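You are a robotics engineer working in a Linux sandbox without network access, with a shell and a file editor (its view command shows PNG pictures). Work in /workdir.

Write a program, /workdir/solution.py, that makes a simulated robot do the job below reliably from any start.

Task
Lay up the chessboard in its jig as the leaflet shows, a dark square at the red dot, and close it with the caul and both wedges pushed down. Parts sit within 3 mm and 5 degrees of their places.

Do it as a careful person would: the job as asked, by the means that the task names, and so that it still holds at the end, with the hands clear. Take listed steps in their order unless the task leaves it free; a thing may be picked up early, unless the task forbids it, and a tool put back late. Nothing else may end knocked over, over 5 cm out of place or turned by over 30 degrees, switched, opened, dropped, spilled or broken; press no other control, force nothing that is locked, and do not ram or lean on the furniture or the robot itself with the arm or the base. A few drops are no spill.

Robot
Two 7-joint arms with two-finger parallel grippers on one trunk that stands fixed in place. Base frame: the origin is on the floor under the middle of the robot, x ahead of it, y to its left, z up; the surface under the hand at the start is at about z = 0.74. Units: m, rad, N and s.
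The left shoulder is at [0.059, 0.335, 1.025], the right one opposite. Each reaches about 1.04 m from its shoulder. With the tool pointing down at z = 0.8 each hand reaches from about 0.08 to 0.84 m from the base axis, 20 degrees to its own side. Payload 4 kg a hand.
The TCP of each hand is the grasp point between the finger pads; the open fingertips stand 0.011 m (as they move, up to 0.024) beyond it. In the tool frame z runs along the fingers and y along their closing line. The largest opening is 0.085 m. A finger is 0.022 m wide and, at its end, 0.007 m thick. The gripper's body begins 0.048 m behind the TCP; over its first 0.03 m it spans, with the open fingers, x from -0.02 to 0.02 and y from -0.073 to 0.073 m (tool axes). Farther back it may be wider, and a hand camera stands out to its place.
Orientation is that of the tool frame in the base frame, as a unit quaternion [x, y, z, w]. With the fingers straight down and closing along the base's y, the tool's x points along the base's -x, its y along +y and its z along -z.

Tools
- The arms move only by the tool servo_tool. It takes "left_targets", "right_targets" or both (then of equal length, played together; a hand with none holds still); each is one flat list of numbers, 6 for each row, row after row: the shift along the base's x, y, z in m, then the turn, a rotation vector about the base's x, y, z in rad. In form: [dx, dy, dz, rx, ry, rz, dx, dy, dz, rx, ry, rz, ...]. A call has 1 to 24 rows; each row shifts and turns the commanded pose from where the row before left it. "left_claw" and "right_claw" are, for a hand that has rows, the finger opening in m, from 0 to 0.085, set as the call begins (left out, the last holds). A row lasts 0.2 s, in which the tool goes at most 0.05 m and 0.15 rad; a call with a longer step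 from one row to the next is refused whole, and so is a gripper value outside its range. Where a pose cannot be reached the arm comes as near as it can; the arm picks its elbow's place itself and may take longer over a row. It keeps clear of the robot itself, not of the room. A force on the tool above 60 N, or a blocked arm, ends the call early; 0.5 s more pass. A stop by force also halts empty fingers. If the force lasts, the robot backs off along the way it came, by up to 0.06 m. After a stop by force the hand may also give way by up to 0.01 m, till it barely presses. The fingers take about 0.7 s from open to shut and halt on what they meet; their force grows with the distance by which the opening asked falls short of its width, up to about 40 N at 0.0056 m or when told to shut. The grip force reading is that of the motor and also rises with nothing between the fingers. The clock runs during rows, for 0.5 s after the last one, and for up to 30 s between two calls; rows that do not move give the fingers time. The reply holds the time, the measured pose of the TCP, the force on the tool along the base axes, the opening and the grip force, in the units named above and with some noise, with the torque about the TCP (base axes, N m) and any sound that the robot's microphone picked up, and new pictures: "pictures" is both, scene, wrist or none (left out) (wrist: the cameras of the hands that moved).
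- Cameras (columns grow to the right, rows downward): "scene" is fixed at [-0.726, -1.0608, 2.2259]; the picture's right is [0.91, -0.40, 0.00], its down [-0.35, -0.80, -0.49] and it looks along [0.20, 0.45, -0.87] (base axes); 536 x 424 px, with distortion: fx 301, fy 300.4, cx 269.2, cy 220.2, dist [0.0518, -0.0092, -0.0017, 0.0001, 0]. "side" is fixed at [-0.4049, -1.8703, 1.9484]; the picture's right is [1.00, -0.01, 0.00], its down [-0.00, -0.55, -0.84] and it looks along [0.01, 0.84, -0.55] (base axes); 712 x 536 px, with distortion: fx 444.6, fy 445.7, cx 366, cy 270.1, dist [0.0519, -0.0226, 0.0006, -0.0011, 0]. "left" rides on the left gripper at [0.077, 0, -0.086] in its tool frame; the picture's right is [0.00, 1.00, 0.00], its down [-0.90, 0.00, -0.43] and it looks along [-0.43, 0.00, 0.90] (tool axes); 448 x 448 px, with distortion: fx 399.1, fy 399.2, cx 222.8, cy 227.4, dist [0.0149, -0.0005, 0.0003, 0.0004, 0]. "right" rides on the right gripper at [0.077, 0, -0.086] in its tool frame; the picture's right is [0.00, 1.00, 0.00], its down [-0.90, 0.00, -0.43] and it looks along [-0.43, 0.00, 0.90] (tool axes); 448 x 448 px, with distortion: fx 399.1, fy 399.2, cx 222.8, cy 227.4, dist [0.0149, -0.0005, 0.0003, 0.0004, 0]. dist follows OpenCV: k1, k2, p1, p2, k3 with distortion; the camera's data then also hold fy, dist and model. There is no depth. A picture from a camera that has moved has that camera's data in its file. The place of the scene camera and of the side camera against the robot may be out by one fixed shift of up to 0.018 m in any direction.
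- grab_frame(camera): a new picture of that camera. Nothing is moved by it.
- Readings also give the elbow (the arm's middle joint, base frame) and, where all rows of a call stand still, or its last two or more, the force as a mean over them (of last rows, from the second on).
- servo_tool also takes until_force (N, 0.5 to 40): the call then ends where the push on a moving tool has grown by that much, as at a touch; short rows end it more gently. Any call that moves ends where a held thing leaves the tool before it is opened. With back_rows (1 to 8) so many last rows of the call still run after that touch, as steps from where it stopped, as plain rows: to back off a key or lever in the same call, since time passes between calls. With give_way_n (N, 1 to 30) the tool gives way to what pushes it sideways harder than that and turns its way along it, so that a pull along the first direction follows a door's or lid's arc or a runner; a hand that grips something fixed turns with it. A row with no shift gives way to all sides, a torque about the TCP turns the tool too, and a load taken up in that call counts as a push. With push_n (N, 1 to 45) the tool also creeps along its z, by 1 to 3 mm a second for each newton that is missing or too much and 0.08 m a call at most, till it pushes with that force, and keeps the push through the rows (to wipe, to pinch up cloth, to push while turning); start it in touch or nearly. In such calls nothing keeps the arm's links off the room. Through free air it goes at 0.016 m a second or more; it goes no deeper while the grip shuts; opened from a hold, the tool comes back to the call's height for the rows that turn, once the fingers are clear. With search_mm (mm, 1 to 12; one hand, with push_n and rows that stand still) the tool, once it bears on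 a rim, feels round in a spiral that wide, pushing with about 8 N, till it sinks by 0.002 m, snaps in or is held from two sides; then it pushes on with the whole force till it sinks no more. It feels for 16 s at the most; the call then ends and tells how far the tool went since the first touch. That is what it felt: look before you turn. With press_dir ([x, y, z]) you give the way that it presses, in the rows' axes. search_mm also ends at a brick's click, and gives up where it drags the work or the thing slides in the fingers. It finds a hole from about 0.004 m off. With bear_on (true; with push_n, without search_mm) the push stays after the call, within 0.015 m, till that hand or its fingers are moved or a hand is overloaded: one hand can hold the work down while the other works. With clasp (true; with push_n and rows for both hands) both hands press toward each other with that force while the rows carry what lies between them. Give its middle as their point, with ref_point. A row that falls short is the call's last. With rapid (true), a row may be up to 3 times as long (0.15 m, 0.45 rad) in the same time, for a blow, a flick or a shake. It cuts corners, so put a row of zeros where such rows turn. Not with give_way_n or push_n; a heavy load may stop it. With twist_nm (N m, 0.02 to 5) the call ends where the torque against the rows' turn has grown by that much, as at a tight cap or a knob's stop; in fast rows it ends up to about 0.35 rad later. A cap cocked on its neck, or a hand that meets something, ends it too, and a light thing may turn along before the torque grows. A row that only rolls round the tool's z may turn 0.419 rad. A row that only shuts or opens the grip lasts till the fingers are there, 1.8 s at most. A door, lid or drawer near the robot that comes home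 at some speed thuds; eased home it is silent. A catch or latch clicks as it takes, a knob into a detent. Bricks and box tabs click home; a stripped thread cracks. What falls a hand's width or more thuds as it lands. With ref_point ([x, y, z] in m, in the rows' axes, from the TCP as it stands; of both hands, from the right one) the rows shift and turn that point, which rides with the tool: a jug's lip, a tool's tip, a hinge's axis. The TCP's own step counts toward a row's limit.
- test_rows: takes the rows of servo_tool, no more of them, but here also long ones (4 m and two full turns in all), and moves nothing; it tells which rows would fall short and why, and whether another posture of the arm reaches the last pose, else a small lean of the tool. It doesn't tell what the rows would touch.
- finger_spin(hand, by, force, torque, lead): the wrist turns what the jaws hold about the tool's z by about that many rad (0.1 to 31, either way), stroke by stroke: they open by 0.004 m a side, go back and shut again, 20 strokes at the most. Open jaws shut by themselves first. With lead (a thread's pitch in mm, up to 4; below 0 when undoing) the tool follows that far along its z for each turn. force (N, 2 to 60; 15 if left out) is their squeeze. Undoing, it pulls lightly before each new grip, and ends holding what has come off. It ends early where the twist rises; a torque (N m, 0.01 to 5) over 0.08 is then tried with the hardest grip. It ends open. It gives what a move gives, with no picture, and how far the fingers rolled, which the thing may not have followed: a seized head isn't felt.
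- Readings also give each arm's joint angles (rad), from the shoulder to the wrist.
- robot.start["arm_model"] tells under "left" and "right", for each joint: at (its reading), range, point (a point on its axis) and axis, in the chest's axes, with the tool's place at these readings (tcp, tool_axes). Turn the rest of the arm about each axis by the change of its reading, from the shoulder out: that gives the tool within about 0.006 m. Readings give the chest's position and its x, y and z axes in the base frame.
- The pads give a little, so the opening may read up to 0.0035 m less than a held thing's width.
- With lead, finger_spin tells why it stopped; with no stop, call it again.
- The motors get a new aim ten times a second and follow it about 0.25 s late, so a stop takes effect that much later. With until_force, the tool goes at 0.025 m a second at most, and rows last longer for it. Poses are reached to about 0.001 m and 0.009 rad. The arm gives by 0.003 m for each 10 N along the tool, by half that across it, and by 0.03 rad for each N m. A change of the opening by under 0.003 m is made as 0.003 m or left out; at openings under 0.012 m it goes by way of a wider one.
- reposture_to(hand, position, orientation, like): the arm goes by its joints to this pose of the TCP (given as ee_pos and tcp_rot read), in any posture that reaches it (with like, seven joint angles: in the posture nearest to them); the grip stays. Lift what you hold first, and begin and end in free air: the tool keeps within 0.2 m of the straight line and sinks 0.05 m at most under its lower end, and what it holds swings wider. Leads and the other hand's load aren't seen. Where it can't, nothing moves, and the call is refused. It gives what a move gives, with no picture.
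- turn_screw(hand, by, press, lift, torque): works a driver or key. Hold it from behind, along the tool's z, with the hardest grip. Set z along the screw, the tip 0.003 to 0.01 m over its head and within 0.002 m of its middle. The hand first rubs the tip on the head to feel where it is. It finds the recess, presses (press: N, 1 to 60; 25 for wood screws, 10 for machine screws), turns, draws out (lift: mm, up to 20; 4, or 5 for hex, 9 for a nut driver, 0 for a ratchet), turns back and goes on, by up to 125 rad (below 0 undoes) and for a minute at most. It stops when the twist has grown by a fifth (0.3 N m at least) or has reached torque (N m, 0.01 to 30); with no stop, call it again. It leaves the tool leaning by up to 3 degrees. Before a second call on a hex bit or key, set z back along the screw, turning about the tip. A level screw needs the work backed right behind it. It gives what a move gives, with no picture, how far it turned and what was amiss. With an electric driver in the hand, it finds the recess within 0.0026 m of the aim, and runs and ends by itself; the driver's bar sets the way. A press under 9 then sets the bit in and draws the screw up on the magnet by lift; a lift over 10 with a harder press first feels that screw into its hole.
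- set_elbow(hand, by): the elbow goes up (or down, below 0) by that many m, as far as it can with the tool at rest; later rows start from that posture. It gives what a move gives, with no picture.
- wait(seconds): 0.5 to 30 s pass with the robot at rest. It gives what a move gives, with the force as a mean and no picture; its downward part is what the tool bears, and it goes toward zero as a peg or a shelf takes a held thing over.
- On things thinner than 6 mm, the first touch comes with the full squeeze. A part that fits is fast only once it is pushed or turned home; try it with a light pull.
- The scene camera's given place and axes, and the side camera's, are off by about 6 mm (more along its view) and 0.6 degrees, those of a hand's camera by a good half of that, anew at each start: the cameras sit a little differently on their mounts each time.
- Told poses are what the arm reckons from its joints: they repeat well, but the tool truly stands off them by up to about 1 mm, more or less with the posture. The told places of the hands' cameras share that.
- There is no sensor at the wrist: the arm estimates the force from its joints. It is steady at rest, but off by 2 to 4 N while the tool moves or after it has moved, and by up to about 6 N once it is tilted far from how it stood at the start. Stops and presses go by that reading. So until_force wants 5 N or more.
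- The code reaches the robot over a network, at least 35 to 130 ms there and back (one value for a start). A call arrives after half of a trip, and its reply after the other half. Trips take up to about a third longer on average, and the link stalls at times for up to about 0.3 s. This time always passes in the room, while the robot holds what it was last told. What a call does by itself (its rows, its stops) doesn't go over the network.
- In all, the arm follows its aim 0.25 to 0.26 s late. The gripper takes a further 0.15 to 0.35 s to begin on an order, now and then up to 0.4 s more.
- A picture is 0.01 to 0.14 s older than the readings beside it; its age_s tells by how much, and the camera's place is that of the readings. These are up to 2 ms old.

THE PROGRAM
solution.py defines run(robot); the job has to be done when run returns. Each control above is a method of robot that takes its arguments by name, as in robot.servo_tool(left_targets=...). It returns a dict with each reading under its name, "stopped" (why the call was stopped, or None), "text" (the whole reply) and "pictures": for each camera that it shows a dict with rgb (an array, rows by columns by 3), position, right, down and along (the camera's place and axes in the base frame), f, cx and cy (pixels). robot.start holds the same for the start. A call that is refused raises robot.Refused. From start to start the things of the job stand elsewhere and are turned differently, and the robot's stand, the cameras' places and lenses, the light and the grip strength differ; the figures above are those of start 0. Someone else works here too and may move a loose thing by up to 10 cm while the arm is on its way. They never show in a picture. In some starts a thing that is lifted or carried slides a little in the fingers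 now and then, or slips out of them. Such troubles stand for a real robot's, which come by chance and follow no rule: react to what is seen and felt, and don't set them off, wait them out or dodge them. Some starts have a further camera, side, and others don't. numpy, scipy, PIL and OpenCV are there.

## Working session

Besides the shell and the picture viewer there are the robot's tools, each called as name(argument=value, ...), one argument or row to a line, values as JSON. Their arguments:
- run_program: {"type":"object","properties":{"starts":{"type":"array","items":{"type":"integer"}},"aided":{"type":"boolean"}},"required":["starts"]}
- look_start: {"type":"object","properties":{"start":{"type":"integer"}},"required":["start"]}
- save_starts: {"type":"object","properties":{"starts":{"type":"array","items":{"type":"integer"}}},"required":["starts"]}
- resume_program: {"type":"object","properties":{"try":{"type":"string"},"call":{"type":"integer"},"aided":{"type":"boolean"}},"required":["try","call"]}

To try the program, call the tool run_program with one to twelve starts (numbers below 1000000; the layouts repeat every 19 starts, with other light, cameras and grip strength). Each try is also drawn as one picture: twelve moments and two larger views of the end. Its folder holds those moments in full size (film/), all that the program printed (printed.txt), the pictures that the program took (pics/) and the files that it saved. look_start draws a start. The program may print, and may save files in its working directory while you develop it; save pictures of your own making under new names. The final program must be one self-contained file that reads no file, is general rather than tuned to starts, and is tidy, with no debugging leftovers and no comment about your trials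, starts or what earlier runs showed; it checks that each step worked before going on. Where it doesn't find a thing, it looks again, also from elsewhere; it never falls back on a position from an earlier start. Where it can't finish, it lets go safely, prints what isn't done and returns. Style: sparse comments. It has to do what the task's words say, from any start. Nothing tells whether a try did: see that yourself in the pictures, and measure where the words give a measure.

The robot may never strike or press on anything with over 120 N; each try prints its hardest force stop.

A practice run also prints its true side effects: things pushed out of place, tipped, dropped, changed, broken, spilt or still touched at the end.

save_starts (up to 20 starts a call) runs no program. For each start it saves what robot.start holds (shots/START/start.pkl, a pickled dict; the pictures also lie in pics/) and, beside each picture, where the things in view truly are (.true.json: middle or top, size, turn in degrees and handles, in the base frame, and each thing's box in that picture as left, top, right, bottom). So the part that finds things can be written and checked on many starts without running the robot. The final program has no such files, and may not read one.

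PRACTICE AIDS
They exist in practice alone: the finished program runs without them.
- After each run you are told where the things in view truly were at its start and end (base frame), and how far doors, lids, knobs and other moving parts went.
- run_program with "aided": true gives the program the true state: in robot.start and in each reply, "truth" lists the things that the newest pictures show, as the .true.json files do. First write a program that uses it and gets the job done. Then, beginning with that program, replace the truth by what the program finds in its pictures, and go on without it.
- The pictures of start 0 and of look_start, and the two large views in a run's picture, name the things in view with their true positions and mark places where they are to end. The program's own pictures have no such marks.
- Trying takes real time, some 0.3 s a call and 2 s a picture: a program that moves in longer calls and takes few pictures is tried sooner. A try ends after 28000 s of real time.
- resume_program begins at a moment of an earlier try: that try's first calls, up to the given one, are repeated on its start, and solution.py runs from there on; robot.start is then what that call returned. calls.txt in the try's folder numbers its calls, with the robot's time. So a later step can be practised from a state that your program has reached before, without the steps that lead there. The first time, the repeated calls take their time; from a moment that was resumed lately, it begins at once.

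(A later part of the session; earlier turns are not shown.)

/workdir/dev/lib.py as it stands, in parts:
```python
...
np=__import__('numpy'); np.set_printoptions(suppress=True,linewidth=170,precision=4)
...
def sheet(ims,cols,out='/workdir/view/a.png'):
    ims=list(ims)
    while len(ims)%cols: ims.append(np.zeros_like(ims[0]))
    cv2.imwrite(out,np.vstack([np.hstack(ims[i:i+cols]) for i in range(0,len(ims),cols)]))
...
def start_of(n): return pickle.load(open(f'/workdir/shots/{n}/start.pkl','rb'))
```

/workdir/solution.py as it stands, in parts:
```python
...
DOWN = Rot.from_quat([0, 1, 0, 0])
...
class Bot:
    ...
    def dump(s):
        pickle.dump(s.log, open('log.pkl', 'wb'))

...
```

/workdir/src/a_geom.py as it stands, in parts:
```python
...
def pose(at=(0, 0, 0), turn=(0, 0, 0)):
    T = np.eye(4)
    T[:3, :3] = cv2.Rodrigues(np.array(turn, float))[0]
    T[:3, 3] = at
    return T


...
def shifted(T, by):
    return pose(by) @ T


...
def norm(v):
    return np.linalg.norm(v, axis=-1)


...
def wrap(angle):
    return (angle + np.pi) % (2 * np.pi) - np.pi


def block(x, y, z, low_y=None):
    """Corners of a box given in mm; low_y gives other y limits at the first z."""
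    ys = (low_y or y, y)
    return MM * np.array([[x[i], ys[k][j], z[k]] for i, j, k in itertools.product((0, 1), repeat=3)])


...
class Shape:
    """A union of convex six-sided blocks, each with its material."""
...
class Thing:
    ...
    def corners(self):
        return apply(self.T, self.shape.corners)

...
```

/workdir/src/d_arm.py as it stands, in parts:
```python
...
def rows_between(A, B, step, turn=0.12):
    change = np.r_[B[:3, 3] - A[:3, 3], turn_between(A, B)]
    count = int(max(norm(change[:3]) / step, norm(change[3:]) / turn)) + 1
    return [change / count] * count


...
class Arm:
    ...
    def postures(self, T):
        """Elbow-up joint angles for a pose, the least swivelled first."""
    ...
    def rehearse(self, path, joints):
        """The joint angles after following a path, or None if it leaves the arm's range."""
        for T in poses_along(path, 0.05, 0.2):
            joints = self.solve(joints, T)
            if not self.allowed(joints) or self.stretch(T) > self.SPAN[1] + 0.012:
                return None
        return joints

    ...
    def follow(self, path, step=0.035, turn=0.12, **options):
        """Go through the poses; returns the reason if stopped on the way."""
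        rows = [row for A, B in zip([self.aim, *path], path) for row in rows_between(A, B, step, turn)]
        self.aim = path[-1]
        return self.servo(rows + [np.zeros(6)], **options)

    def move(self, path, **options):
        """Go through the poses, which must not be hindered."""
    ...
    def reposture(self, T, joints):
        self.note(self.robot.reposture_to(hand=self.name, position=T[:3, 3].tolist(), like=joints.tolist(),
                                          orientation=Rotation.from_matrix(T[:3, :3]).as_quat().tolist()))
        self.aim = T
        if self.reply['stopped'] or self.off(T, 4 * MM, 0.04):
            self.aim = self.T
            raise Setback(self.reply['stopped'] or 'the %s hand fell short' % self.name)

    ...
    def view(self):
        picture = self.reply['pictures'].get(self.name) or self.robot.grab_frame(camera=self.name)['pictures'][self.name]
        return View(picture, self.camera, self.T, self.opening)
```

```bash
cd /workdir; cat src/d_arm.py dev/lib.py dev/fitjig.py dev/tile.py
```

```text
# ---------------------------------------------------------------- arms

class Setback(Exception):
    """A step didn't work; the job goes on after a fresh look."""


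def hand_pose(at, yaw, pitch=0.0):
    """Fingers down; at yaw 0 the camera is on the robot's side, and pitch leans the hand toward the camera."""
    return pose(at, yaw * Z) @ pose(turn=(np.pi - pitch) * Y)


def rows_between(A, B, step, turn=0.12):
    change = np.r_[B[:3, 3] - A[:3, 3], turn_between(A, B)]
    count = int(max(norm(change[:3]) / step, norm(change[3:]) / turn)) + 1
    return [change / count] * count


def poses_along(path, step, turn):
    T = path[0]
    for A, B in zip(path, path[1:]):
        for row in rows_between(A, B, step, turn):
            T = shifted(turned(T, row[3:]), row[:3])
            yield T


class Arm:
    WRIST = 0.31
    SPAN = (0.27, 0.712)

    def __init__(self, robot, name):
        self.robot, self.name, self.side = robot, name, 1 if name == 'left' else -1
        self.camera = Camera()
        model = robot.start['arm_model'][name]
        chest = pose(robot.start['chest position'])
        chest[:3, :3] = np.transpose(robot.start['chest axes'])
        tool = pose(model['tcp'])
        tool[:3, :3] = np.transpose(model['tool_axes'])
        self.rest, self.rest_tool, self.limits = np.array(model['at']), chest @ tool, np.array(model['range'])
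        self.points, self.axes = apply(chest, model['point']), unit(np.array(model['axis']) @ chest[:3, :3].T)
        self.shoulder = self.points[1]
        self.note(robot.start)
        self.aim = self.T
        self.held = None

    def note(self, reply):
        self.reply = reply
        self.T = pose(reply[self.name + '_ee_pos'], Rotation.from_quat(reply[self.name + '_tcp_rot']).as_rotvec())
        self.joints = np.array(reply[self.name + '_joint angles'])
        self.opening = reply[self.name + '_width']

    def forward(self, joints):
        T, axes, points = np.eye(4), [], []
        for axis, point, angle in zip(self.axes, self.points, joints - self.rest):
            axes.append(T[:3, :3] @ axis)
            points.append(apply(T, point))
            link = pose(turn=axis * angle)
            link[:3, 3] = point - link[:3, :3] @ point
            T = T @ link
        T = T @ self.rest_tool
        return T, np.hstack([np.cross(axes, T[:3, 3] - points), axes]).T

    def solve(self, joints, goal, free=np.ones(7), rounds=2):
        for _ in range(rounds):
            T, J = self.forward(joints)
            J = J * free
            error = np.r_[goal[:3, 3] - T[:3, 3], turn_between(T, goal)]
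            step = J.T @ np.linalg.solve(J @ J.T + 1e-5 * np.eye(6), error)
            joints = joints + step / max(1, np.abs(step).max() / 0.4)
        return joints

    def allowed(self, joints, margin=0.08):
        return (joints > self.limits[:, 0] + margin).all() and (joints < self.limits[:, 1] - margin).all()

    def stretch(self, T):
        return norm(T[:3, 3] - self.WRIST * T[:3, 2] - self.shoulder)

    def reaches(self, T):
        return self.SPAN[0] < self.stretch(T) < self.SPAN[1]

    def postures(self, T):
        """Elbow-up joint angles for a pose, the least swivelled first."""
        wrist = T[:3, 3] - self.WRIST * T[:3, 2] - self.shoulder
        for swivel in (-0.2, 0.3, -0.6, 0.7, -1.0):
            joints = np.array([heading(wrist) * self.axes[0, 2], 0.7, swivel, 1.4, 0, 1.0, 0])
            now, J = self.forward(joints)
            joints[6] = turn_between(now, T) @ J[3:, 6]
            joints = wrap(self.solve(joints, T, np.arange(7) != 2, 12))
            now = self.forward(joints)[0]
            if self.allowed(joints, 0.2) and norm(now[:3, 3] - T[:3, 3]) < MM and norm(turn_between(now, T)) < 0.01:
                yield joints

    def rehearse(self, path, joints):
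        """The joint angles after following a path, or None if it leaves the arm's range."""
        for T in poses_along(path, 0.05, 0.2):
            joints = self.solve(joints, T)
            if not self.allowed(joints) or self.stretch(T) > self.SPAN[1] + 0.012:
                return None
        return joints

    def servo(self, rows, picture=False, **options):
        """Play rows; returns the reason if they were stopped."""
        if 'claw' in options:
            options[self.name + '_claw'] = float(np.clip(options.pop('claw'), 0, 0.085))
        for first in range(0, len(rows), 24):
            if picture and first + 24 >= len(rows):
                options['pictures'] = 'wrist'
            targets = [float(v) for row in rows[first:first + 24] for v in row]
            self.note(self.robot.servo_tool(**{self.name + '_targets': targets}, **options))
            if self.reply['stopped']:
                self.aim = self.T
                break
        return self.reply['stopped']

    def follow(self, path, step=0.035, turn=0.12, **options):
        """Go through the poses; returns the reason if stopped on the way."""
        rows = [row for A, B in zip([self.aim, *path], path) for row in rows_between(A, B, step, turn)]
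        self.aim = path[-1]
        return self.servo(rows + [np.zeros(6)], **options)

    def move(self, path, **options):
        """Go through the poses, which must not be hindered."""
        stopped = self.follow(path, **options)
        if stopped:
            raise Setback(stopped)
        if self.off(path[-1], 4 * MM, 0.04):
            self.aim = self.T
            raise Setback('the %s hand fell short' % self.name)

    def off(self, T, distance, angle):
        return norm(T[:3, 3] - self.T[:3, 3]) > distance or norm(turn_between(self.T, T)) > angle

    def trim(self, T, within=0.5 * MM):
        """Correct what is left between the measured pose and the one wanted."""
        for _ in range(3):
            if not self.off(T, within, within / 0.1):
                break
            stopped = self.servo(rows_between(self.T, T, 0.01) + [np.zeros(6)])
            if stopped:
                raise Setback(stopped)
        self.aim = T

    def reposture(self, T, joints):
        self.note(self.robot.reposture_to(hand=self.name, position=T[:3, 3].tolist(), like=joints.tolist(),
                                          orientation=Rotation.from_matrix(T[:3, :3]).as_quat().tolist()))
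        self.aim = T
        if self.reply['stopped'] or self.off(T, 4 * MM, 0.04):
            self.aim = self.T
            raise Setback(self.reply['stopped'] or 'the %s hand fell short' % self.name)

    def grip(self, opening):
        return self.servo([np.zeros(6)] * 5, claw=opening)

    def view(self):
        picture = self.reply['pictures'].get(self.name) or self.robot.grab_frame(camera=self.name)['pictures'][self.name]
        return View(picture, self.camera, self.T, self.opening)

import pickle, glob, json, sys, os, time
np=__import__('numpy'); np.set_printoptions(suppress=True,linewidth=170,precision=4)
for _f in sorted(glob.glob('/workdir/src/*.py')): exec(compile(open(_f).read(),_f,'exec'))
def tool_of(L,h):
    T=pose(L[h+'_ee_pos']); T[:3,:3]=Rotation.from_quat(L[h+'_tcp_rot']).as_matrix(); return T
def load_old(run,cams=None):
    cams=cams or {'left':Camera(),'right':Camera()}
    st=pickle.load(open('/workdir/shots/0/start.pkl','rb'))
    V={}
    for h in cams: V['start_'+h]=View(st['pictures'][h],cams[h],tool_of(st,h),st[h+'_width'])
    for n,h,L in pickle.load(open(run+'/log.pkl','rb')): V[n]=View(L['pictures'][h],cams[h],tool_of(L,h),L[h+'_width'])
    return V,cams
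def rgb_of(v):
    c=v.colour; g=c[...,0]+4.5
    return np.clip(np.exp(np.dstack([g+c[...,2]-.13,g,g+c[...,1]-.17]))-4,0,255).astype(np.uint8)
def draw(v,things,others=(),sc=2,reach=None,text=''):
    im=cv2.resize(rgb_of(v),None,fx=sc,fy=sc,interpolation=cv2.INTER_CUBIC)
    for t in things:
        oth=[o for o in [*things,*others] if o is not t]
        pts,n,seen,w=v.edge_points(t,oth,reach or 3)
        for p,s,k in zip(v.project(apply(t.T,pts)),seen,w):
            q=lambda p:tuple(int(round(a)) for a in (p+.5)*sc-.5)
            if reach and k>0: cv2.line(im,q(p),q(s),(255,255,0),1)
            cv2.circle(im,q(p),1,(0,255,255) if k>0 else (255,0,255),-1)
    im=im[::-1,::-1].copy(); cv2.putText(im,text,(4,16),0,0.55,(255,255,255),2); return im
def sheet(ims,cols,out='/workdir/view/a.png'):
    ims=list(ims)
    while len(ims)%cols: ims.append(np.zeros_like(ims[0]))
    cv2.imwrite(out,np.vstack([np.hstack(ims[i:i+cols]) for i in range(0,len(ims),cols)]))
def adjust_shape(arrange,sigma,reaches):
    x=np.zeros(len(sigma))
    for reach in reaches:
        A=arrange(x*sigma); found=[]
        for v,t,o in A:
            pts,n,seen,w=v.edge_points(t,o,reach); L=t.shape.lines; d=L[:,1]-L[:,0]
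            f=np.clip(((pts[:,None]-L[None,:,0])*d).sum(-1)/(d*d).sum(-1),0,1)
            k=norm(L[None,:,0]+f[...,None]*d-pts[:,None]).argmin(1)
            found.append((k,f[np.arange(len(k)),k],n,seen,w))
        weight=np.concatenate([f[4] for f in found])
        def misfit(x):
            return np.concatenate([((v.project(apply(t.T,t.shape.lines[k,0]*(1-f[:,None])+t.shape.lines[k,1]*f[:,None]))-seen)*n).sum(1) for (v,t,_),(k,f,n,seen,w) in zip(arrange(x*sigma),found)])
        x0,r0=x,misfit(x); J=np.array([(misfit(x+1e-3*e)-r0)/1e-3 for e in np.eye(len(x))]).T
        for scale in np.geomspace(reach/2,max(.5,reach/6),8):
            w=weight/(1+((r0+J@(x-x0))/scale)**2)/(2*scale)**2
            x=np.linalg.solve(J.T*w@J+np.eye(len(x)),J.T*w@(J@x0-r0))
    met=(np.abs(misfit(x))<1.2)&(weight>0)
    return x*sigma,met.mean()
class FakeRobot:
    def __init__(s,start): s.start=start
def start_of(n): return pickle.load(open(f'/workdir/shots/{n}/start.pkl','rb'))
exec(open('/workdir/dev/lib.py').read())
V,cams=load_old('runs/002_start0'); V5,_=load_old('runs/005_start0',cams)
views=[V[k] for k in V if k.startswith(('jig','start'))]+[V['leaf0']]
table=Thing('table',pose((0,0,.74)))
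g0=dict(px=118, py0=-257, py1=20, pz=12, ri=98, ro=116, rz=22, ry=-205, fy=18, fz=22, c=52.8, wi=16.5, wo=22, tip=-212, back=-255, top=-225.5, low=-222, bz=32)
keys=list(g0)
wv=[V[k] for k in ('w0','w1','w2','w3')]+[V5[k] for k in ('w0','w1','w2')]
wv2=[V5[k] for k in ('w6','w7','w8')]
for sgn in (0,):
  def arrange(x):
    cams['left'].error=pose(x[:3],x[3:6]); cams['right'].error=pose(x[6:9],x[9:12])
    g={k:g0[k]+x[16+i] for i,k in enumerate(keys)}
    jig=Thing('jig',pose(np.array([.605,.085,.74])+x[12:15],(0,0,x[15])),jig_shape(g))
    w=x[16+len(keys):]
    ws=Shape([block((-15-w[0],15+w[0]),(-10.5-w[1],10.5+w[1]),(-21,21+w[3]),(-3.1+w[2],10.5+w[1]+w[4]))],CHERRY)
    w1=Thing('wedge',pose((.461+w[5],-.381+w[6],.761+x[14]),(0,0,(56+90+sgn)*DEG+w[7])),ws)
    w2=Thing('wedge',pose((.462+w[8],-.380+w[9],.761+x[14]),(0,0,(146+90+sgn)*DEG+w[10])),ws)
    return [(v,jig,[table]) for v in views]+[(v,w1,[table]) for v in wv]+[(v,w2,[table]) for v in wv2]
  sig=np.r_[[.004]*3,[.008]*3,[.004]*3,[.008]*3,.01,.01,.0003,.01,[2]*len(keys),[1,1,2,1,1],[.002,.002,.03]*2]
  t=time.time(); x,met=adjust_shape(arrange,sig,(12,8,6,4,3,2,2)); print(sgn,time.time()-t,met)
  print(x[:16]*1000); print({k:round(float(g0[k]+x[16+i]),2) for i,k in enumerate(keys)}); print(x[16+len(keys):])
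  A=arrange(x)
  if sgn==0: sheet([draw(v,[t],o,1.4,3) for v,t,o in [A[i] for i in (2,4,6,7,10,12)]],3)
import sys, numpy as np, cv2
out=sys.argv[1]; cols=int(sys.argv[2]); sc=float(sys.argv[3]); rot=int(sys.argv[4]); fs=sys.argv[5:]
ims=[]
for f in fs:
    im=cv2.imread(f)
    if rot: im=im[::-1,::-1].copy()
    im=cv2.resize(im,None,fx=sc,fy=sc,interpolation=cv2.INTER_CUBIC)
    cv2.putText(im,f.split('/')[-1][:-4],(4,16),0,0.5,(0,255,255),1)
    ims.append(im)
H=max(i.shape[0] for i in ims); W=max(i.shape[1] for i in ims)
ims=[np.pad(i,((0,H-i.shape[0]),(0,W-i.shape[1]),(0,0))) for i in ims]
while len(ims)%cols: ims.append(np.zeros_like(ims[0]))
cv2.imwrite(out,np.vstack([np.hstack(ims[i:i+cols]) for i in range(0,len(ims),cols)]))
```

```bash
cd /workdir; cat solution.py; cat dev/base.py; ls start0/pics shots/0 shots/0/pics; cat shots/0/pics/*scene*.true.json | head -c 3000
```

```text
import numpy as np, cv2, pickle
from PIL import Image
from scipy.spatial.transform import Rotation as Rot

DOWN = Rot.from_quat([0, 1, 0, 0])
def ori(yaw=0, pitch=0, roll=0):
    return Rot.from_euler('z', yaw, degrees=True) * Rot.from_euler('y', -pitch, degrees=True) * Rot.from_euler('x', roll, degrees=True) * DOWN

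class Bot:
    def __init__(s, robot):
        s.r = robot; s.last = robot.start
        s.p = {h: np.array(robot.start[h + '_ee_pos']) for h in ('left', 'right')}
        s.q = {h: Rot.from_quat(robot.start[h + '_tcp_rot']) for h in ('left', 'right')}
        s.n = 0; s.log = []
    def go(s, h, p, q=None, claw=None, step=0.04, rstep=0.13, hold=1, pic=None, **kw):
        q = s.q[h] if q is None else q
        p = np.array(p, float)
        d = p - s.p[h]; rv = (q * s.q[h].inv()).as_rotvec()
        n = max(1, int(np.ceil(max(np.linalg.norm(d) / step, np.linalg.norm(rv) / rstep))))
        rows = [list(d / n) + list(rv / n)] * n + [[0] * 6] * hold
        while rows:
            part, rows = rows[:24], rows[24:]
            a = {h + '_targets': [float(x) for r in part for x in r]}
            if claw is not None: a[h + '_claw'] = claw
            if pic and not rows: a['pictures'] = 'wrist'
            s.last = s.r.servo_tool(**a, **kw)
        s.p[h] = p; s.q[h] = q
        L = s.last
        print(h, 'aim', p.round(4), 'at', L[h + '_ee_pos'], 'F', L[h + '_contact_force'], 'w', L[h + '_width'], L[h+'_finger_force'], 'stop', L['stopped'], 'j', L[h + '_joint angles'])
        if pic:
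            s.log.append((pic, h, {k: v for k, v in L.items()}))
            Image.fromarray(L['pictures'][h]['rgb']).save(f'my_{pic}.png')
        return L
    def dump(s):
        pickle.dump(s.log, open('log.pkl', 'wb'))

def run(robot):
    b = Bot(robot)
    b.go('left', [0.40, 0.45, 1.05], ori(40))
    h='right'
    b.go(h,[0.605,-0.15,0.85],ori(-90),claw=0.0)
    for d in (3,5,7,9,12,15,18):
        z=0.772+0.024-d/1000
        b.go(h,[0.606,-0.155,z])
        L=robot.servo_tool(right_targets=[0.0015,0,0,0,0,0]*20,until_force=6)
        print('PROBE',d,round(633.6-L['right_ee_pos'][0]*1000,1),L['right_ee_pos'],L['right_contact_force'],L['stopped'] is not None)
        b.p[h]=np.array(L['right_ee_pos'])
    b.go(h,[0.605,-0.155,0.85])
    # strip
    b.go(h,[0.601,-0.316,0.85],ori(-5),claw=0.036,pic='s0')
    b.go(h,[0.601,-0.316,0.80],ori(-5),pic='s1')
    b.go(h,[0.601,-0.316,0.758+0.024-0.009],pic='s2')
    b.go(h,b.p[h],claw=0.0,hold=4,pic='s3')
    b.go(h,[0.601,-0.316,0.83],pic='s4')
    b.go(h,[0.6046,0.03,0.83],ori(0),pic='s5')
    b.go(h,[0.6046,0.03,0.758+0.024-0.009+0.012+0.014],pic='s6')
    b.go(h,[0.6046,0.03,0.758+0.024-0.009+0.012],step=0.005,pic='s7')
    b.go(h,b.p[h],claw=0.03,hold=4,pic='s8')
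    b.go(h,[0.6046,0.03,0.83],pic='s9')
    b.go(h,[0.6046,-0.005,0.83],claw=0.0,hold=3)
    b.go(h,[0.6046,-0.005,0.770+0.024-0.006])
    L=robot.servo_tool(right_targets=[0,0.004,0,0,0,0]*24,until_force=8)
    print('PUSH',L['right_ee_pos'],L['right_contact_force'],L['stopped'],L['time_s'])
    b.p[h]=np.array(L['right_ee_pos'])
    b.go(h,b.p[h]+[0,-0.005,0])
    b.go(h,[0.58,0.0,0.88],claw=0.085,pic='s10')
    # wedge
    b.go(h,[0.461,-0.381,0.88],ori(-124),claw=0.05,pic='w0')
    b.go(h,[0.461,-0.381,0.83],pic='w1')
    b.go(h,[0.461,-0.381,0.782+0.023-0.014],pic='w2')
    b.go(h,b.p[h],claw=0.0,hold=4,pic='w3')
    b.go(h,[0.461,-0.381,0.86],pic='w4')
    b.go(h,[0.461,-0.381,0.86],ori(-34),pic='w5')
    b.go(h,[0.461,-0.381,0.782+0.023-0.014],step=0.01)
    b.go(h,b.p[h],claw=0.05,hold=4)
    b.go(h,[0.461,-0.381,0.84])
    b.go(h,[0.461,-0.381,0.84],ori(-124),claw=0.085,pic='w6')
    b.go(h,[0.461,-0.381,0.84],ori(-214),pic='w7')
    b.go(h,[0.461,-0.381,0.84],ori(-304),pic='w8')
    b.go(h,[0.45,-0.40,1.0],ori(-180))
    h='left'
    b.go(h,[0.623,0.428,0.85],ori(40),claw=0.04)
    b.go(h,[0.623,0.428,0.85],ori(1),pic='c0')
    b.go(h,[0.623,0.428,0.77+0.024-0.008],pic='c1')
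    b.go(h,b.p[h],claw=0.0,hold=4,pic='c2')
    b.go(h,[0.623,0.428,0.85],pic='c3')
    b.go(h,[0.623,0.428,0.77+0.024-0.008],step=0.01)
    b.go(h,b.p[h],claw=0.04,hold=4)
    b.go(h,[0.623,0.428,0.9])
    b.dump()
import numpy as np, cv2, pickle
from PIL import Image
from scipy.spatial.transform import Rotation as Rot

DOWN = Rot.from_quat([0, 1, 0, 0])
def ori(yaw=0, pitch=0, roll=0):
    return Rot.from_euler('z', yaw, degrees=True) * Rot.from_euler('y', -pitch, degrees=True) * Rot.from_euler('x', roll, degrees=True) * DOWN

class Bot:
    def __init__(s, robot):
        s.r = robot; s.last = robot.start
        s.p = {h: np.array(robot.start[h + '_ee_pos']) for h in ('left', 'right')}
        s.q = {h: Rot.from_quat(robot.start[h + '_tcp_rot']) for h in ('left', 'right')}
        s.n = 0; s.log = []
    def go(s, h, p, q=None, claw=None, step=0.04, rstep=0.13, hold=1, pic=None, **kw):
        q = s.q[h] if q is None else q
        p = np.array(p, float)
        d = p - s.p[h]; rv = (q * s.q[h].inv()).as_rotvec()
        n = max(1, int(np.ceil(max(np.linalg.norm(d) / step, np.linalg.norm(rv) / rstep))))
        rows = [list(d / n) + list(rv / n)] * n + [[0] * 6] * hold
        while rows:
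            part, rows = rows[:24], rows[24:]
            a = {h + '_targets': [float(x) for r in part for x in r]}
            if claw is not None: a[h + '_claw'] = claw
            if pic and not rows: a['pictures'] = 'wrist'
            s.last = s.r.servo_tool(**a, **kw)
        s.p[h] = p; s.q[h] = q
        L = s.last
        print(h, 'aim', p.round(4), 'at', L[h + '_ee_pos'], 'F', L[h + '_contact_force'], 'w', L[h + '_width'], L[h+'_finger_force'], 'stop', L['stopped'], 'j', L[h + '_joint angles'])
        if pic:
            s.log.append((pic, h, {k: v for k, v in L.items()}))
            Image.fromarray(L['pictures'][h]['rgb']).save(f'my_{pic}.png')
        return L
    def dump(s):
        pickle.dump(s.log, open('log.pkl', 'wb'))
shots/0:
pics
start.pkl

shots/0/pics:
000_left.json
000_left.png
000_left.true.json
000_right.json
000_right.png
000_right.true.json
000_scene.json
000_scene.png
000_scene.true.json
000_side.json
000_side.png
000_side.true.json

start0/pics:
000_left.json
000_left.png
000_right.json
000_right.png
000_scene.json
000_scene.png
000_side.json
000_side.png
{"time_s": 0.0, "things": [{"name": "checkered strip", "centre": [0.503, 0.142, 0.749], "size": [0.024, 0.192, 0.018], "yaw": -80.0, "tilt": 0, "foot_top_z": [0.74, 0.758], "box": [348, 120, 372, 135]}, {"name": "checkered strip", "centre": [0.535, 0.218, 0.749], "size": [0.024, 0.192, 0.018], "yaw": -85.0, "tilt": 0, "foot_top_z": [0.74, 0.758], "box": [346, 112, 371, 126]}, {"name": "checkered strip", "centre": [0.606, 0.27, 0.749], "size": [0.024, 0.192, 0.018], "yaw": 90.0, "tilt": 0, "foot_top_z": [0.74, 0.758], "box": [350, 105, 376, 117]}, {"name": "checkered strip", "centre": [0.594, 0.348, 0.749], "size": [0.024, 0.192, 0.018], "yaw": 77.0, "tilt": 0, "foot_top_z": [0.74, 0.758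], "box": [342, 101, 369, 109]}, {"name": "checkered strip", "centre": [0.539, -0.201, 0.749], "size": [0.024, 0.192, 0.018], "yaw": 87.0, "tilt": 0, "foot_top_z": [0.74, 0.758], "box": [380, 154, 410, 168]}, {"name": "checkered strip", "centre": [0.69, -0.255, 0.749], "size": [0.024, 0.192, 0.018], "yaw": 95.0, "tilt": 0, "foot_top_z": [0.74, 0.758], "box": [406, 151, 433, 167]}, {"name": "checkered strip", "centre": [0.601, -0.316, 0.749], "size": [0.024, 0.192, 0.018], "yaw": -95.0, "tilt": 0, "foot_top_z": [0.74, 0.758], "box": [399, 164, 430, 177]}, {"name": "checkered strip", "centre": [0.682, -0.387, 0.749], "size": [0.024, 0.192, 0.018], "yaw": -102.0, "tilt": 0, "foot_top_z": [0.74, 0.758], "box": [417, 169, 449, 180]}, {"name": "red caul", "centre": [0.648, 0.428, 0.755], "size": [0.016, 0.192, 0.03], "yaw": -89.0, "tilt": 0, "foot_top_z": [0.74, 0.77], "box": [344, 90, 369, 102]}, {"name": "cherry wedge", "centre": [0.461, -0.381, 0.761], "size": [0.021, 0.03, 0.042], "yaw": 56.0, "tilt": 0, "foot_top_z": [0.74, 0.782], "box": [398, 181, 407, 188]}, {"name": "cherry wedge", "centre": [0.581, -0.467, 0.761], "size": [0.021, 0.03, 0.042], "yaw": -117.0, "tilt": 0, "foot_top_z": [0.74, 0.782], "box": [424, 185, 433, 191]}, {"name": "leaflet", "centre": [0.874, 0.053, 0.873], "size": [0.42, 0.193, 0.265], "yaw": -78.0, "tilt": 0, "foot_top_z": [0.74, 1.005], "box": [380, 65, 468, 145]}]}
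```

View /workdir/runs/005_start0/film.png

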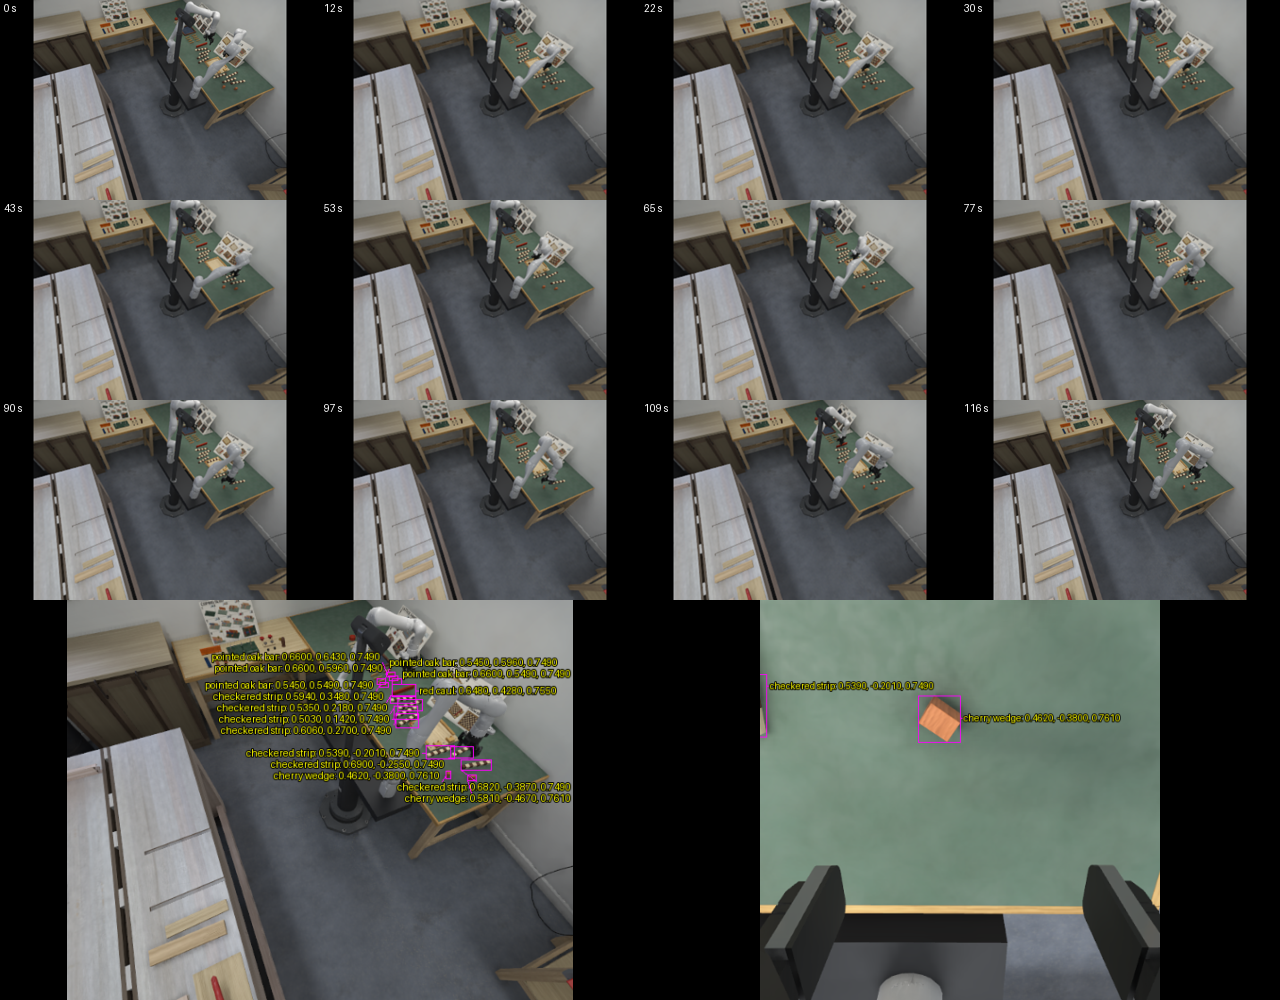

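```bash
cd /workdir; cat > dev/layouts.py <<'E'
exec(open('/workdir/dev/lib.py').read())
def truth_of(n):
    seen={}
    for f in glob.glob(f'/workdir/shots/{n}/pics/*.true.json'):
        for t in json.load(open(f))['things']: seen[(t['name'],tuple(t['centre']))]=t
    return list(seen.values())
def things_of(T):
    out=[]
    for t in T:
        k={'checkered strip':'strip','red caul':'caul','cherry wedge':'wedge','leaflet':'leaflet'}.get(t['name'])
        c=np.array(t['centre']); yaw=t['yaw']*DEG
        if k=='leaflet': out.append(Thing(k,pose((c[0],c[1],.74),yaw*Z)@pose((0,-.0965,0))))
        elif k: out.append(Thing(k,pose(c,(yaw+np.pi/2)*Z)))
        else:
            s=np.array(t['size'])*500
            out.append(Thing(t['name'],pose(c,yaw*Z),Shape([block((-s[0],s[0]),(-s[1],s[1]),(-s[2],s[2]))],OAK)))
    return out
if __name__=='__main__':
    ims=[]
    for n in range(19):
        im=np.full((250,420,3),60,np.uint8)
        P=lambda p:(int(210-p[1]*250),int(290-p[0]*250))
        for x in np.arange(.2,1.1,.2): cv2.line(im,P((x,-1)),P((x,1)),(90,90,90))
        for y in np.arange(-.8,.9,.2): cv2.line(im,P((0,y)),P((2,y)),(90,90,90))
        for t in things_of(truth_of(n)):
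            col={'strip':(200,230,240),'caul':(0,0,255),'wedge':(0,160,255),'leaflet':(255,255,255)}.get(t.kind,(255,200,0))
            h=cv2.convexHull(np.array([P(p) for p in t.corners.reshape(-1,3)],np.int32)); cv2.polylines(im,[h],True,col,1)
        s=start_of(n)
        for h in ('left','right'): cv2.circle(im,P(s[h+'_ee_pos']),4,(255,0,255),1)
        cv2.putText(im,f"{n} z {s['left_ee_pos'][2]:.2f} {s['right_ee_pos'][2]:.2f}",(4,245),0,.5,(0,255,255),1); ims.append(im)
    sheet(ims,4)
E
python dev/layouts.py
```

```text
(no output)
```

View /workdir/view/a.png

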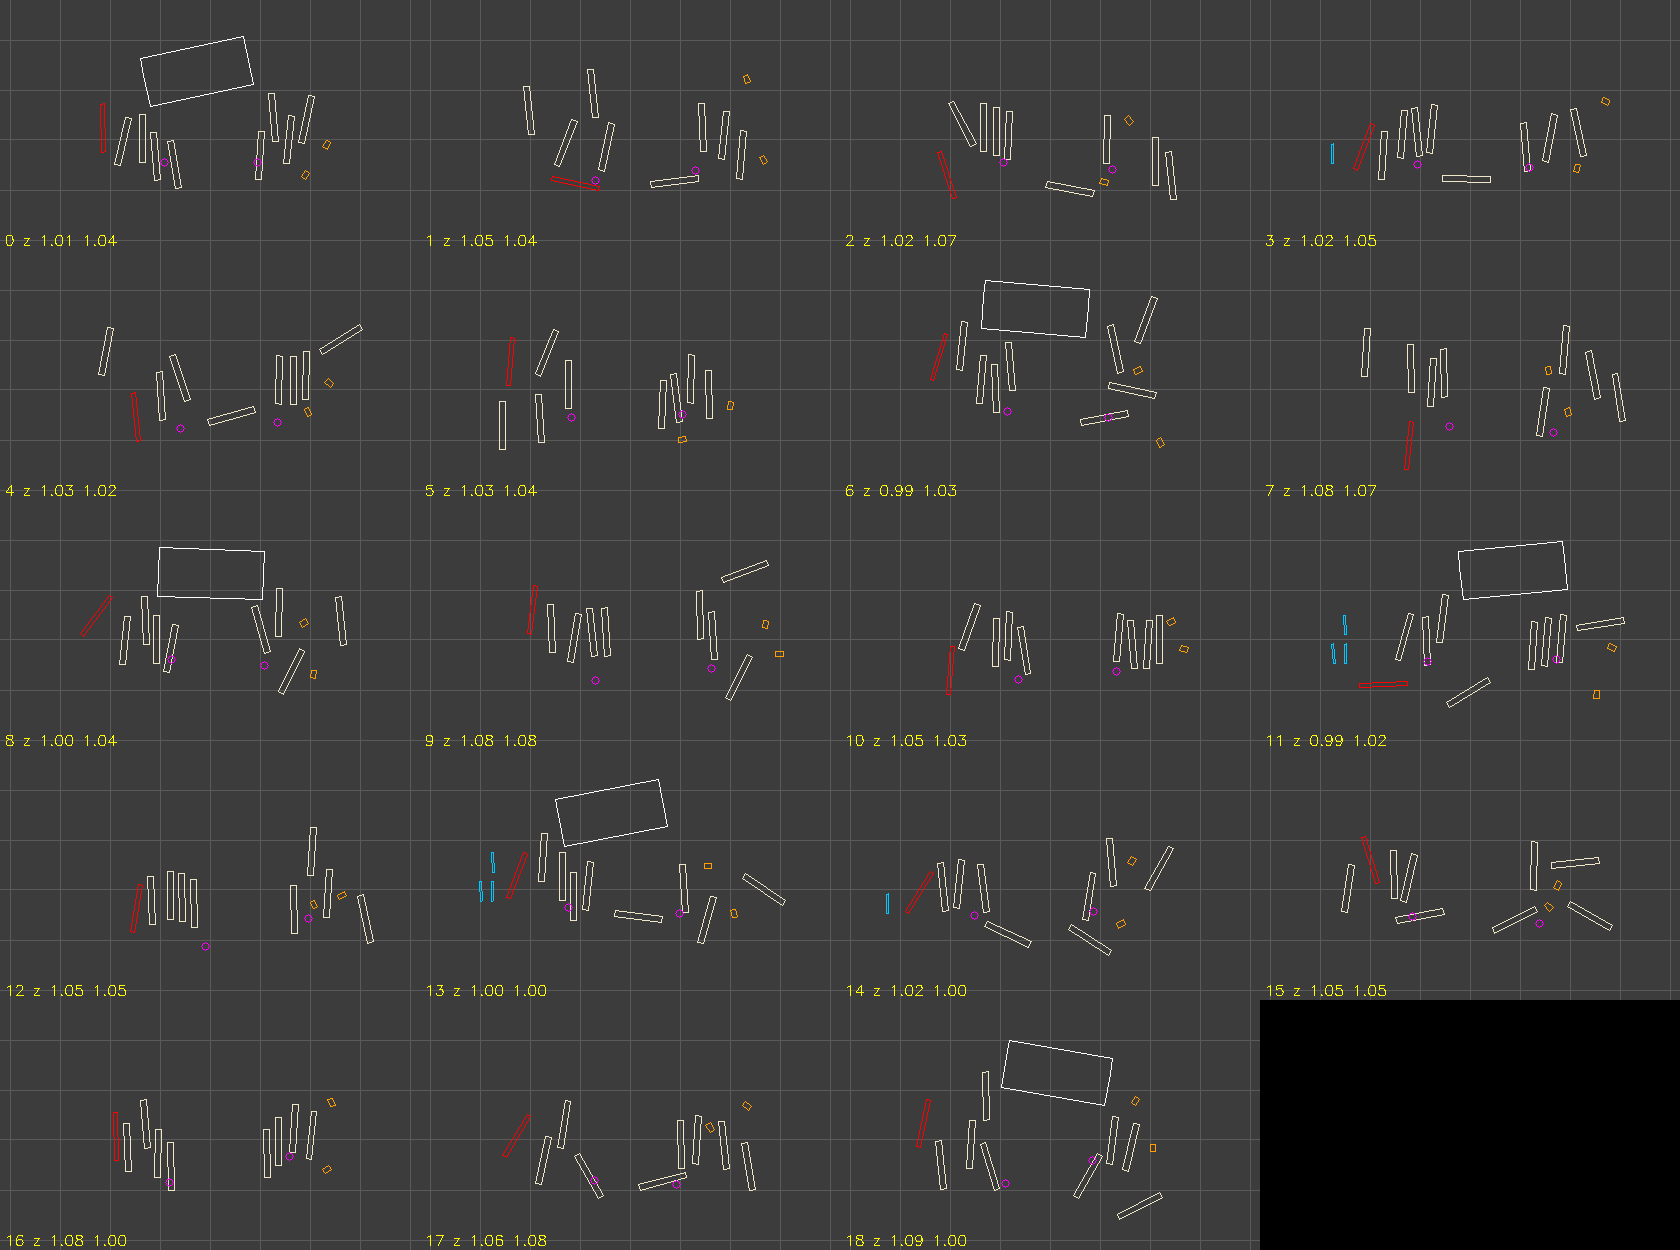

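```bash
cd /workdir; df -h . | tail -1; head -5 runs/005_start0/calls.txt | cut -c1-250; ls runs/005_start0 runs/005_start0/pics | head -50; cat runs/005_start0/pics/$(ls runs/005_start0/pics | grep json | sed -n 6p); python - <<'E'
exec(open('/workdir/dev/lib.py').read())
s=start_of(0); print(s.keys()); print(s['arm_model']['left']['range']); print({k:v for k,v in s['pictures']['left'].items() if k!='rgb'})
E
```

```text
/dev/vda        252G  1.6G   80G   2% /
1 2.5 s servo_tool
2 5.9 s servo_tool
3 7.0 s servo_tool
4 11.6 s servo_tool
5 12.5 s servo_tool
runs/005_start0:
calls.txt
film
film.png
log.pkl
my_c0.png
my_c1.png
my_c2.png
my_c3.png
my_s0.png
my_s1.png
my_s10.png
my_s2.png
my_s3.png
my_s4.png
my_s5.png
my_s6.png
my_s7.png
my_s8.png
my_s9.png
my_w0.png
my_w1.png
my_w2.png
my_w3.png
my_w4.png
my_w5.png
my_w6.png
my_w7.png
my_w8.png
pics
printed.txt
solution.py

runs/005_start0/pics:
000_left.json
000_left.png
000_right.json
000_right.png
000_scene.json
000_scene.png
000_side.json
000_side.png
024_right.json
024_right.png
026_right.json
026_right.png
027_right.json
027_right.png
028_right.json
028_right.png
{"position": [0.5243, -0.3106, 0.8844], "right": [0.085, 0.9964, 0.0001], "down": [0.8994, -0.0768, 0.4303], "along": [0.4288, -0.0364, -0.9027], "f": 399.1, "cx": 222.8, "cy": 227.4, "fy": 399.2, "dist": [0.0149, -0.0005, 0.0003, 0.0004, 0], "model": "radial", "age_s": 0.035}dict_keys(['stopped', 'text', 'time_s', 'left_ee_pos', 'left_tcp_rot', 'left_contact_force', 'left_ft_torque', 'left_width', 'left_finger_force', 'left_joint angles', 'left_elbow', 'right_ee_pos', 'right_tcp_rot', 'right_contact_force', 'right_ft_torque', 'right_width', 'right_finger_force', 'right_joint angles', 'right_elbow', 'chest position', 'chest axes', 'pictures', 'arm_model'])
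[[-3.05433, 3.05433], [-2.19911, 2.19911], [-3.05433, 3.05433], [0.03491, 2.53073], [-3.05433, 3.05433], [-2.04204, 2.04204], [-3.05433, 3.05433]]
{'position': array([0.4344, 0.1816, 1.0994]), 'right': array([0.0003, 1.    , 0.0012]), 'down': array([ 0.9024, -0.0008,  0.4307]), 'along': array([ 0.4307,  0.001 , -0.9024]), 'f': 399.1, 'cx': 222.8, 'cy': 227.4, 'fy': 399.2, 'dist': array([ 0.0149, -0.0005,  0.0003,  0.0004,  0.    ]), 'model': 'radial', 'age_s': 0.028}
```

```bash
cd /workdir; python - <<'E'
import re
s=open('src/d_arm.py').read()
old=s[s.index('def hand_pose'):s.index('def rows_between')]
new='''DOWN = pose(turn=np.pi * Y)


def hand_pose(at, yaw, pitch=0.0, roll=0.0):
    """Fingers down; at yaw 0 the camera is on the robot's side, and pitch leans the hand toward the camera."""
    return pose(at, yaw * Z) @ pose(turn=-pitch * Y) @ pose(turn=roll * X) @ DOWN


def hand_angles(T):
    return Rotation.from_matrix((T @ DOWN)[:3, :3]).as_euler('ZYX') * [1, -1, 1]


def sweep(A, B, long_way=False):
    """Poses from A to B, a row apart, with the hand turning either way round."""
    angles = hand_angles(A)
    change, shift = wrap(hand_angles(B) - angles), B[:3, 3] - A[:3, 3]
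    change[0] -= long_way * np.copysign(2 * np.pi, change[0])
    count = int(max(norm(shift) / 0.04, norm(change) / 0.125)) + 1
    return [hand_pose(A[:3, 3] + s * shift, *(angles + s * change)) for s in np.linspace(0, 1, count + 1)]


'''
s=s.replace(old,new)
s=s.replace("def follow(self, path, step=0.035, turn=0.12, **options)","def follow(self, path, step=0.041, turn=0.14, **options)")
s=s.replace("def rows_between(A, B, step, turn=0.12)","def rows_between(A, B, step, turn=0.14)")
open('src/d_arm.py','w').write(s)
E
cat > dev/tail.py <<'E'


# ---- dev tail
import pickle, time, traceback


class Spy:
    def __init__(self, robot):
        self._r, self.log = robot, [('start', {}, self.strip(robot.start))]

    @staticmethod
    def strip(reply):
        out = {k: v for k, v in reply.items() if k not in ('pictures',)}
        out['pictures'] = {c: {k: v for k, v in p.items() if k != 'rgb'} for c, p in reply.get('pictures', {}).items()}
        return out

    def __getattr__(self, name):
        f = getattr(self._r, name)
        if not callable(f) or name == 'Refused':
            return f
        def call(**kw):
            reply = f(**kw)
            self.log.append((name, kw, self.strip(reply)))
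            return reply
        return call


def say(*a):
    print('[%d]' % (len(SPY.log) - 1), *a)


_run = run


def run(robot):
    global SPY
    np.set_printoptions(suppress=True, linewidth=170, precision=4)
    SPY = Spy(robot)
    t = time.process_time()
    try:
        _run(SPY)
    except Exception:
        print(traceback.format_exc())
    print('cpu %.0f s, calls %d' % (time.process_time() - t, len(SPY.log)))
    pickle.dump(SPY.log, open('log.pkl', 'wb'))
E
cat > dev/build.py <<'E'
import sys, glob, re
# build.py final | dev [extra.py]
mode=sys.argv[1]
text='\n'.join(open(f).read() for f in sorted(glob.glob('/workdir/src/*.py')))
if mode=='final':
    text=''.join(l for l in text.splitlines(True) if not l.strip().startswith('say('))
else:
    for f in sys.argv[2:]: text+='\n\n'+open(f).read()
    text+=open('/workdir/dev/tail.py').read()
open('/workdir/solution.py','w').write(text)
compile(text,'solution.py','exec'); print(len(text.splitlines()),'lines')
E
cat > dev/x_survey.py <<'E'
def run(robot):
    arms = [Arm(robot, n) for n in ('left', 'right')]
    for arm in arms:
        for x, y in ((0.42, 0.16), (0.72, 0.16), (0.72, 0.48), (0.42, 0.48)):
            goal = hand_pose((x, y * arm.side, 1.09), np.pi, -22 * DEG)
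            start = shifted(arm.aim, max(0, 1.09 - arm.aim[2, 3]) * Z)
            for long_way in (False, True):
                path = [arm.aim, *sweep(start, goal, long_way)]
                joints = arm.rehearse(path, arm.joints)
                if joints is not None:
                    arm.move(path[1:], picture=True)
                    break
            else:
                say('reposture')
                arm.reposture(goal, next(arm.postures(goal)))
            arm.view()
            say(arm.name, long_way, arm.joints, arm.reply[arm.name + '_elbow'], np.abs(joints - arm.joints).max().round(3), arm.reply['time_s'])
E
python dev/build.py dev dev/x_survey.py
```

```text
602 lines
```

run_program(
  starts=[13],
  aided=true,
)

```text
start 13: the program ran to its end; ended at 31 s after 10 calls; force stops 0; side effects: none; picture: runs/006_start13/film.png
truly, at the start (base frame, m): checkered strip middle [0.616, 0.168, 0.749], turned -95.0 degrees; checkered strip middle [0.574, 0.226, 0.749], turned 89.0 degrees; checkered strip middle [0.656, 0.27, 0.749], turned 90.0 degrees; checkered strip middle [0.729, 0.347, 0.749], turned 87.0 degrees; checkered strip middle [0.495, -0.034, 0.749], turned -7.0 degrees; checkered strip middle [0.605, -0.215, 0.749], turned 93.0 degrees; checkered strip middle [0.48, -0.307, 0.749], turned 74.0 degrees; checkered strip middle [0.603, -0.536, 0.749], turned 146.0 degrees; red caul middle [0.657, 0.452, 0.755], turned 69.0 degrees; cherry wedge middle [0.505, -0.415, 0.761], turned -77.0 degrees; cherry wedge middle [0.696, -0.312, 0.761], turned -177.0 degrees; pointed oak bar middle [0.595, 0.549, 0.749], turned 1.0 degrees; pointed oak bar middle [0.71, 0.549, 0.749], turned 3.0 degrees; pointed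 oak bar middle [0.595, 0.596, 0.749], turned 5.0 degrees; leaflet middle [0.909, 0.075, 0.873], turned -79.0 degrees
truly, at the end (base frame, m): checkered strip middle [0.616, 0.168, 0.749], turned -95.0 degrees; checkered strip middle [0.574, 0.226, 0.749], turned 89.0 degrees; checkered strip middle [0.656, 0.27, 0.749], turned 90.0 degrees; checkered strip middle [0.729, 0.347, 0.749], turned 87.0 degrees; checkered strip middle [0.495, -0.034, 0.749], turned -7.0 degrees; checkered strip middle [0.605, -0.215, 0.749], turned 93.0 degrees; checkered strip middle [0.48, -0.307, 0.749], turned 74.0 degrees; checkered strip middle [0.603, -0.536, 0.749], turned 146.0 degrees; red caul middle [0.657, 0.452, 0.755], turned 69.0 degrees; cherry wedge middle [0.505, -0.415, 0.761], turned -77.0 degrees; cherry wedge middle [0.696, -0.312, 0.761], turned -177.0 degrees; pointed oak bar middle [0.595, 0.549, 0.749], turned 1.0 degrees; pointed oak bar middle [0.595, 0.596, 0.749], turned 5.0 degrees; pointed oak bar middle [0.595, 0.643, 0.749], turned -2.0 degrees; pointed oak bar middle [0.595, 0.69, 0.749], turned 5.0 degrees
[2] left True [-0.124 -0.007 -0.714  1.794  0.244  1.04  -0.682] [0.0519, 0.336, 1.4459] 0.03 7.2
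[3] left False [ 0.061  0.721 -0.623  0.846  0.593  1.333 -0.531] [0.335, 0.32, 1.3431] 0.02 10.0
[4] left False [-0.548  0.721 -0.7    0.869  0.428  1.285  0.031] [0.291, 0.479, 1.343] 0.028 12.8
[5] left False [-1.527 -0.045 -0.908  1.819 -0.293  1.049  0.721] [0.051, 0.3061, 1.445] 0.029 15.4
[7] right False [ 0.024 -0.01  -0.56   1.798  0.234  1.038 -0.672] [0.0529, -0.3369, 1.446] 0.014 22.6
[8] right False [ 0.117  0.693 -0.454  0.846  0.452  1.306 -0.468] [0.326, -0.3049, 1.35] 0.014 25.4
[9] right False [-0.501  0.696 -0.564  0.871  0.316  1.269  0.082] [0.2908, -0.464, 1.3501] 0.023 28.1
[10] right False [-1.182 -0.04  -0.586  1.824 -0.272  1.044  0.693] [0.0461, -0.3139, 1.4448] 0.097 30.7
cpu 0 s, calls 11
```

```bash
cd /workdir; python dev/tile.py view/a.png 4 0.9 0 runs/006_start13/pics/{004_left,003_left,008_right,009_right,005_left,002_left,007_right,010_right}.png
```

```text
[ WARN:0@0.043] global loadsave.cpp:275 findDecoder imread_('runs/006_start13/pics/008_right.png'): can't open/read file: check file path/integrity
Traceback (most recent call last):
  File "/workdir/dev/tile.py", line 7, in <module>
    im=cv2.resize(im,None,fx=sc,fy=sc,interpolation=cv2.INTER_CUBIC)
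cv2.error: OpenCV(4.12.0) /io/opencv/modules/imgproc/src/resize.cpp:4208: error: (-215:Assertion failed) !ssize.empty() in function 'resize'
```

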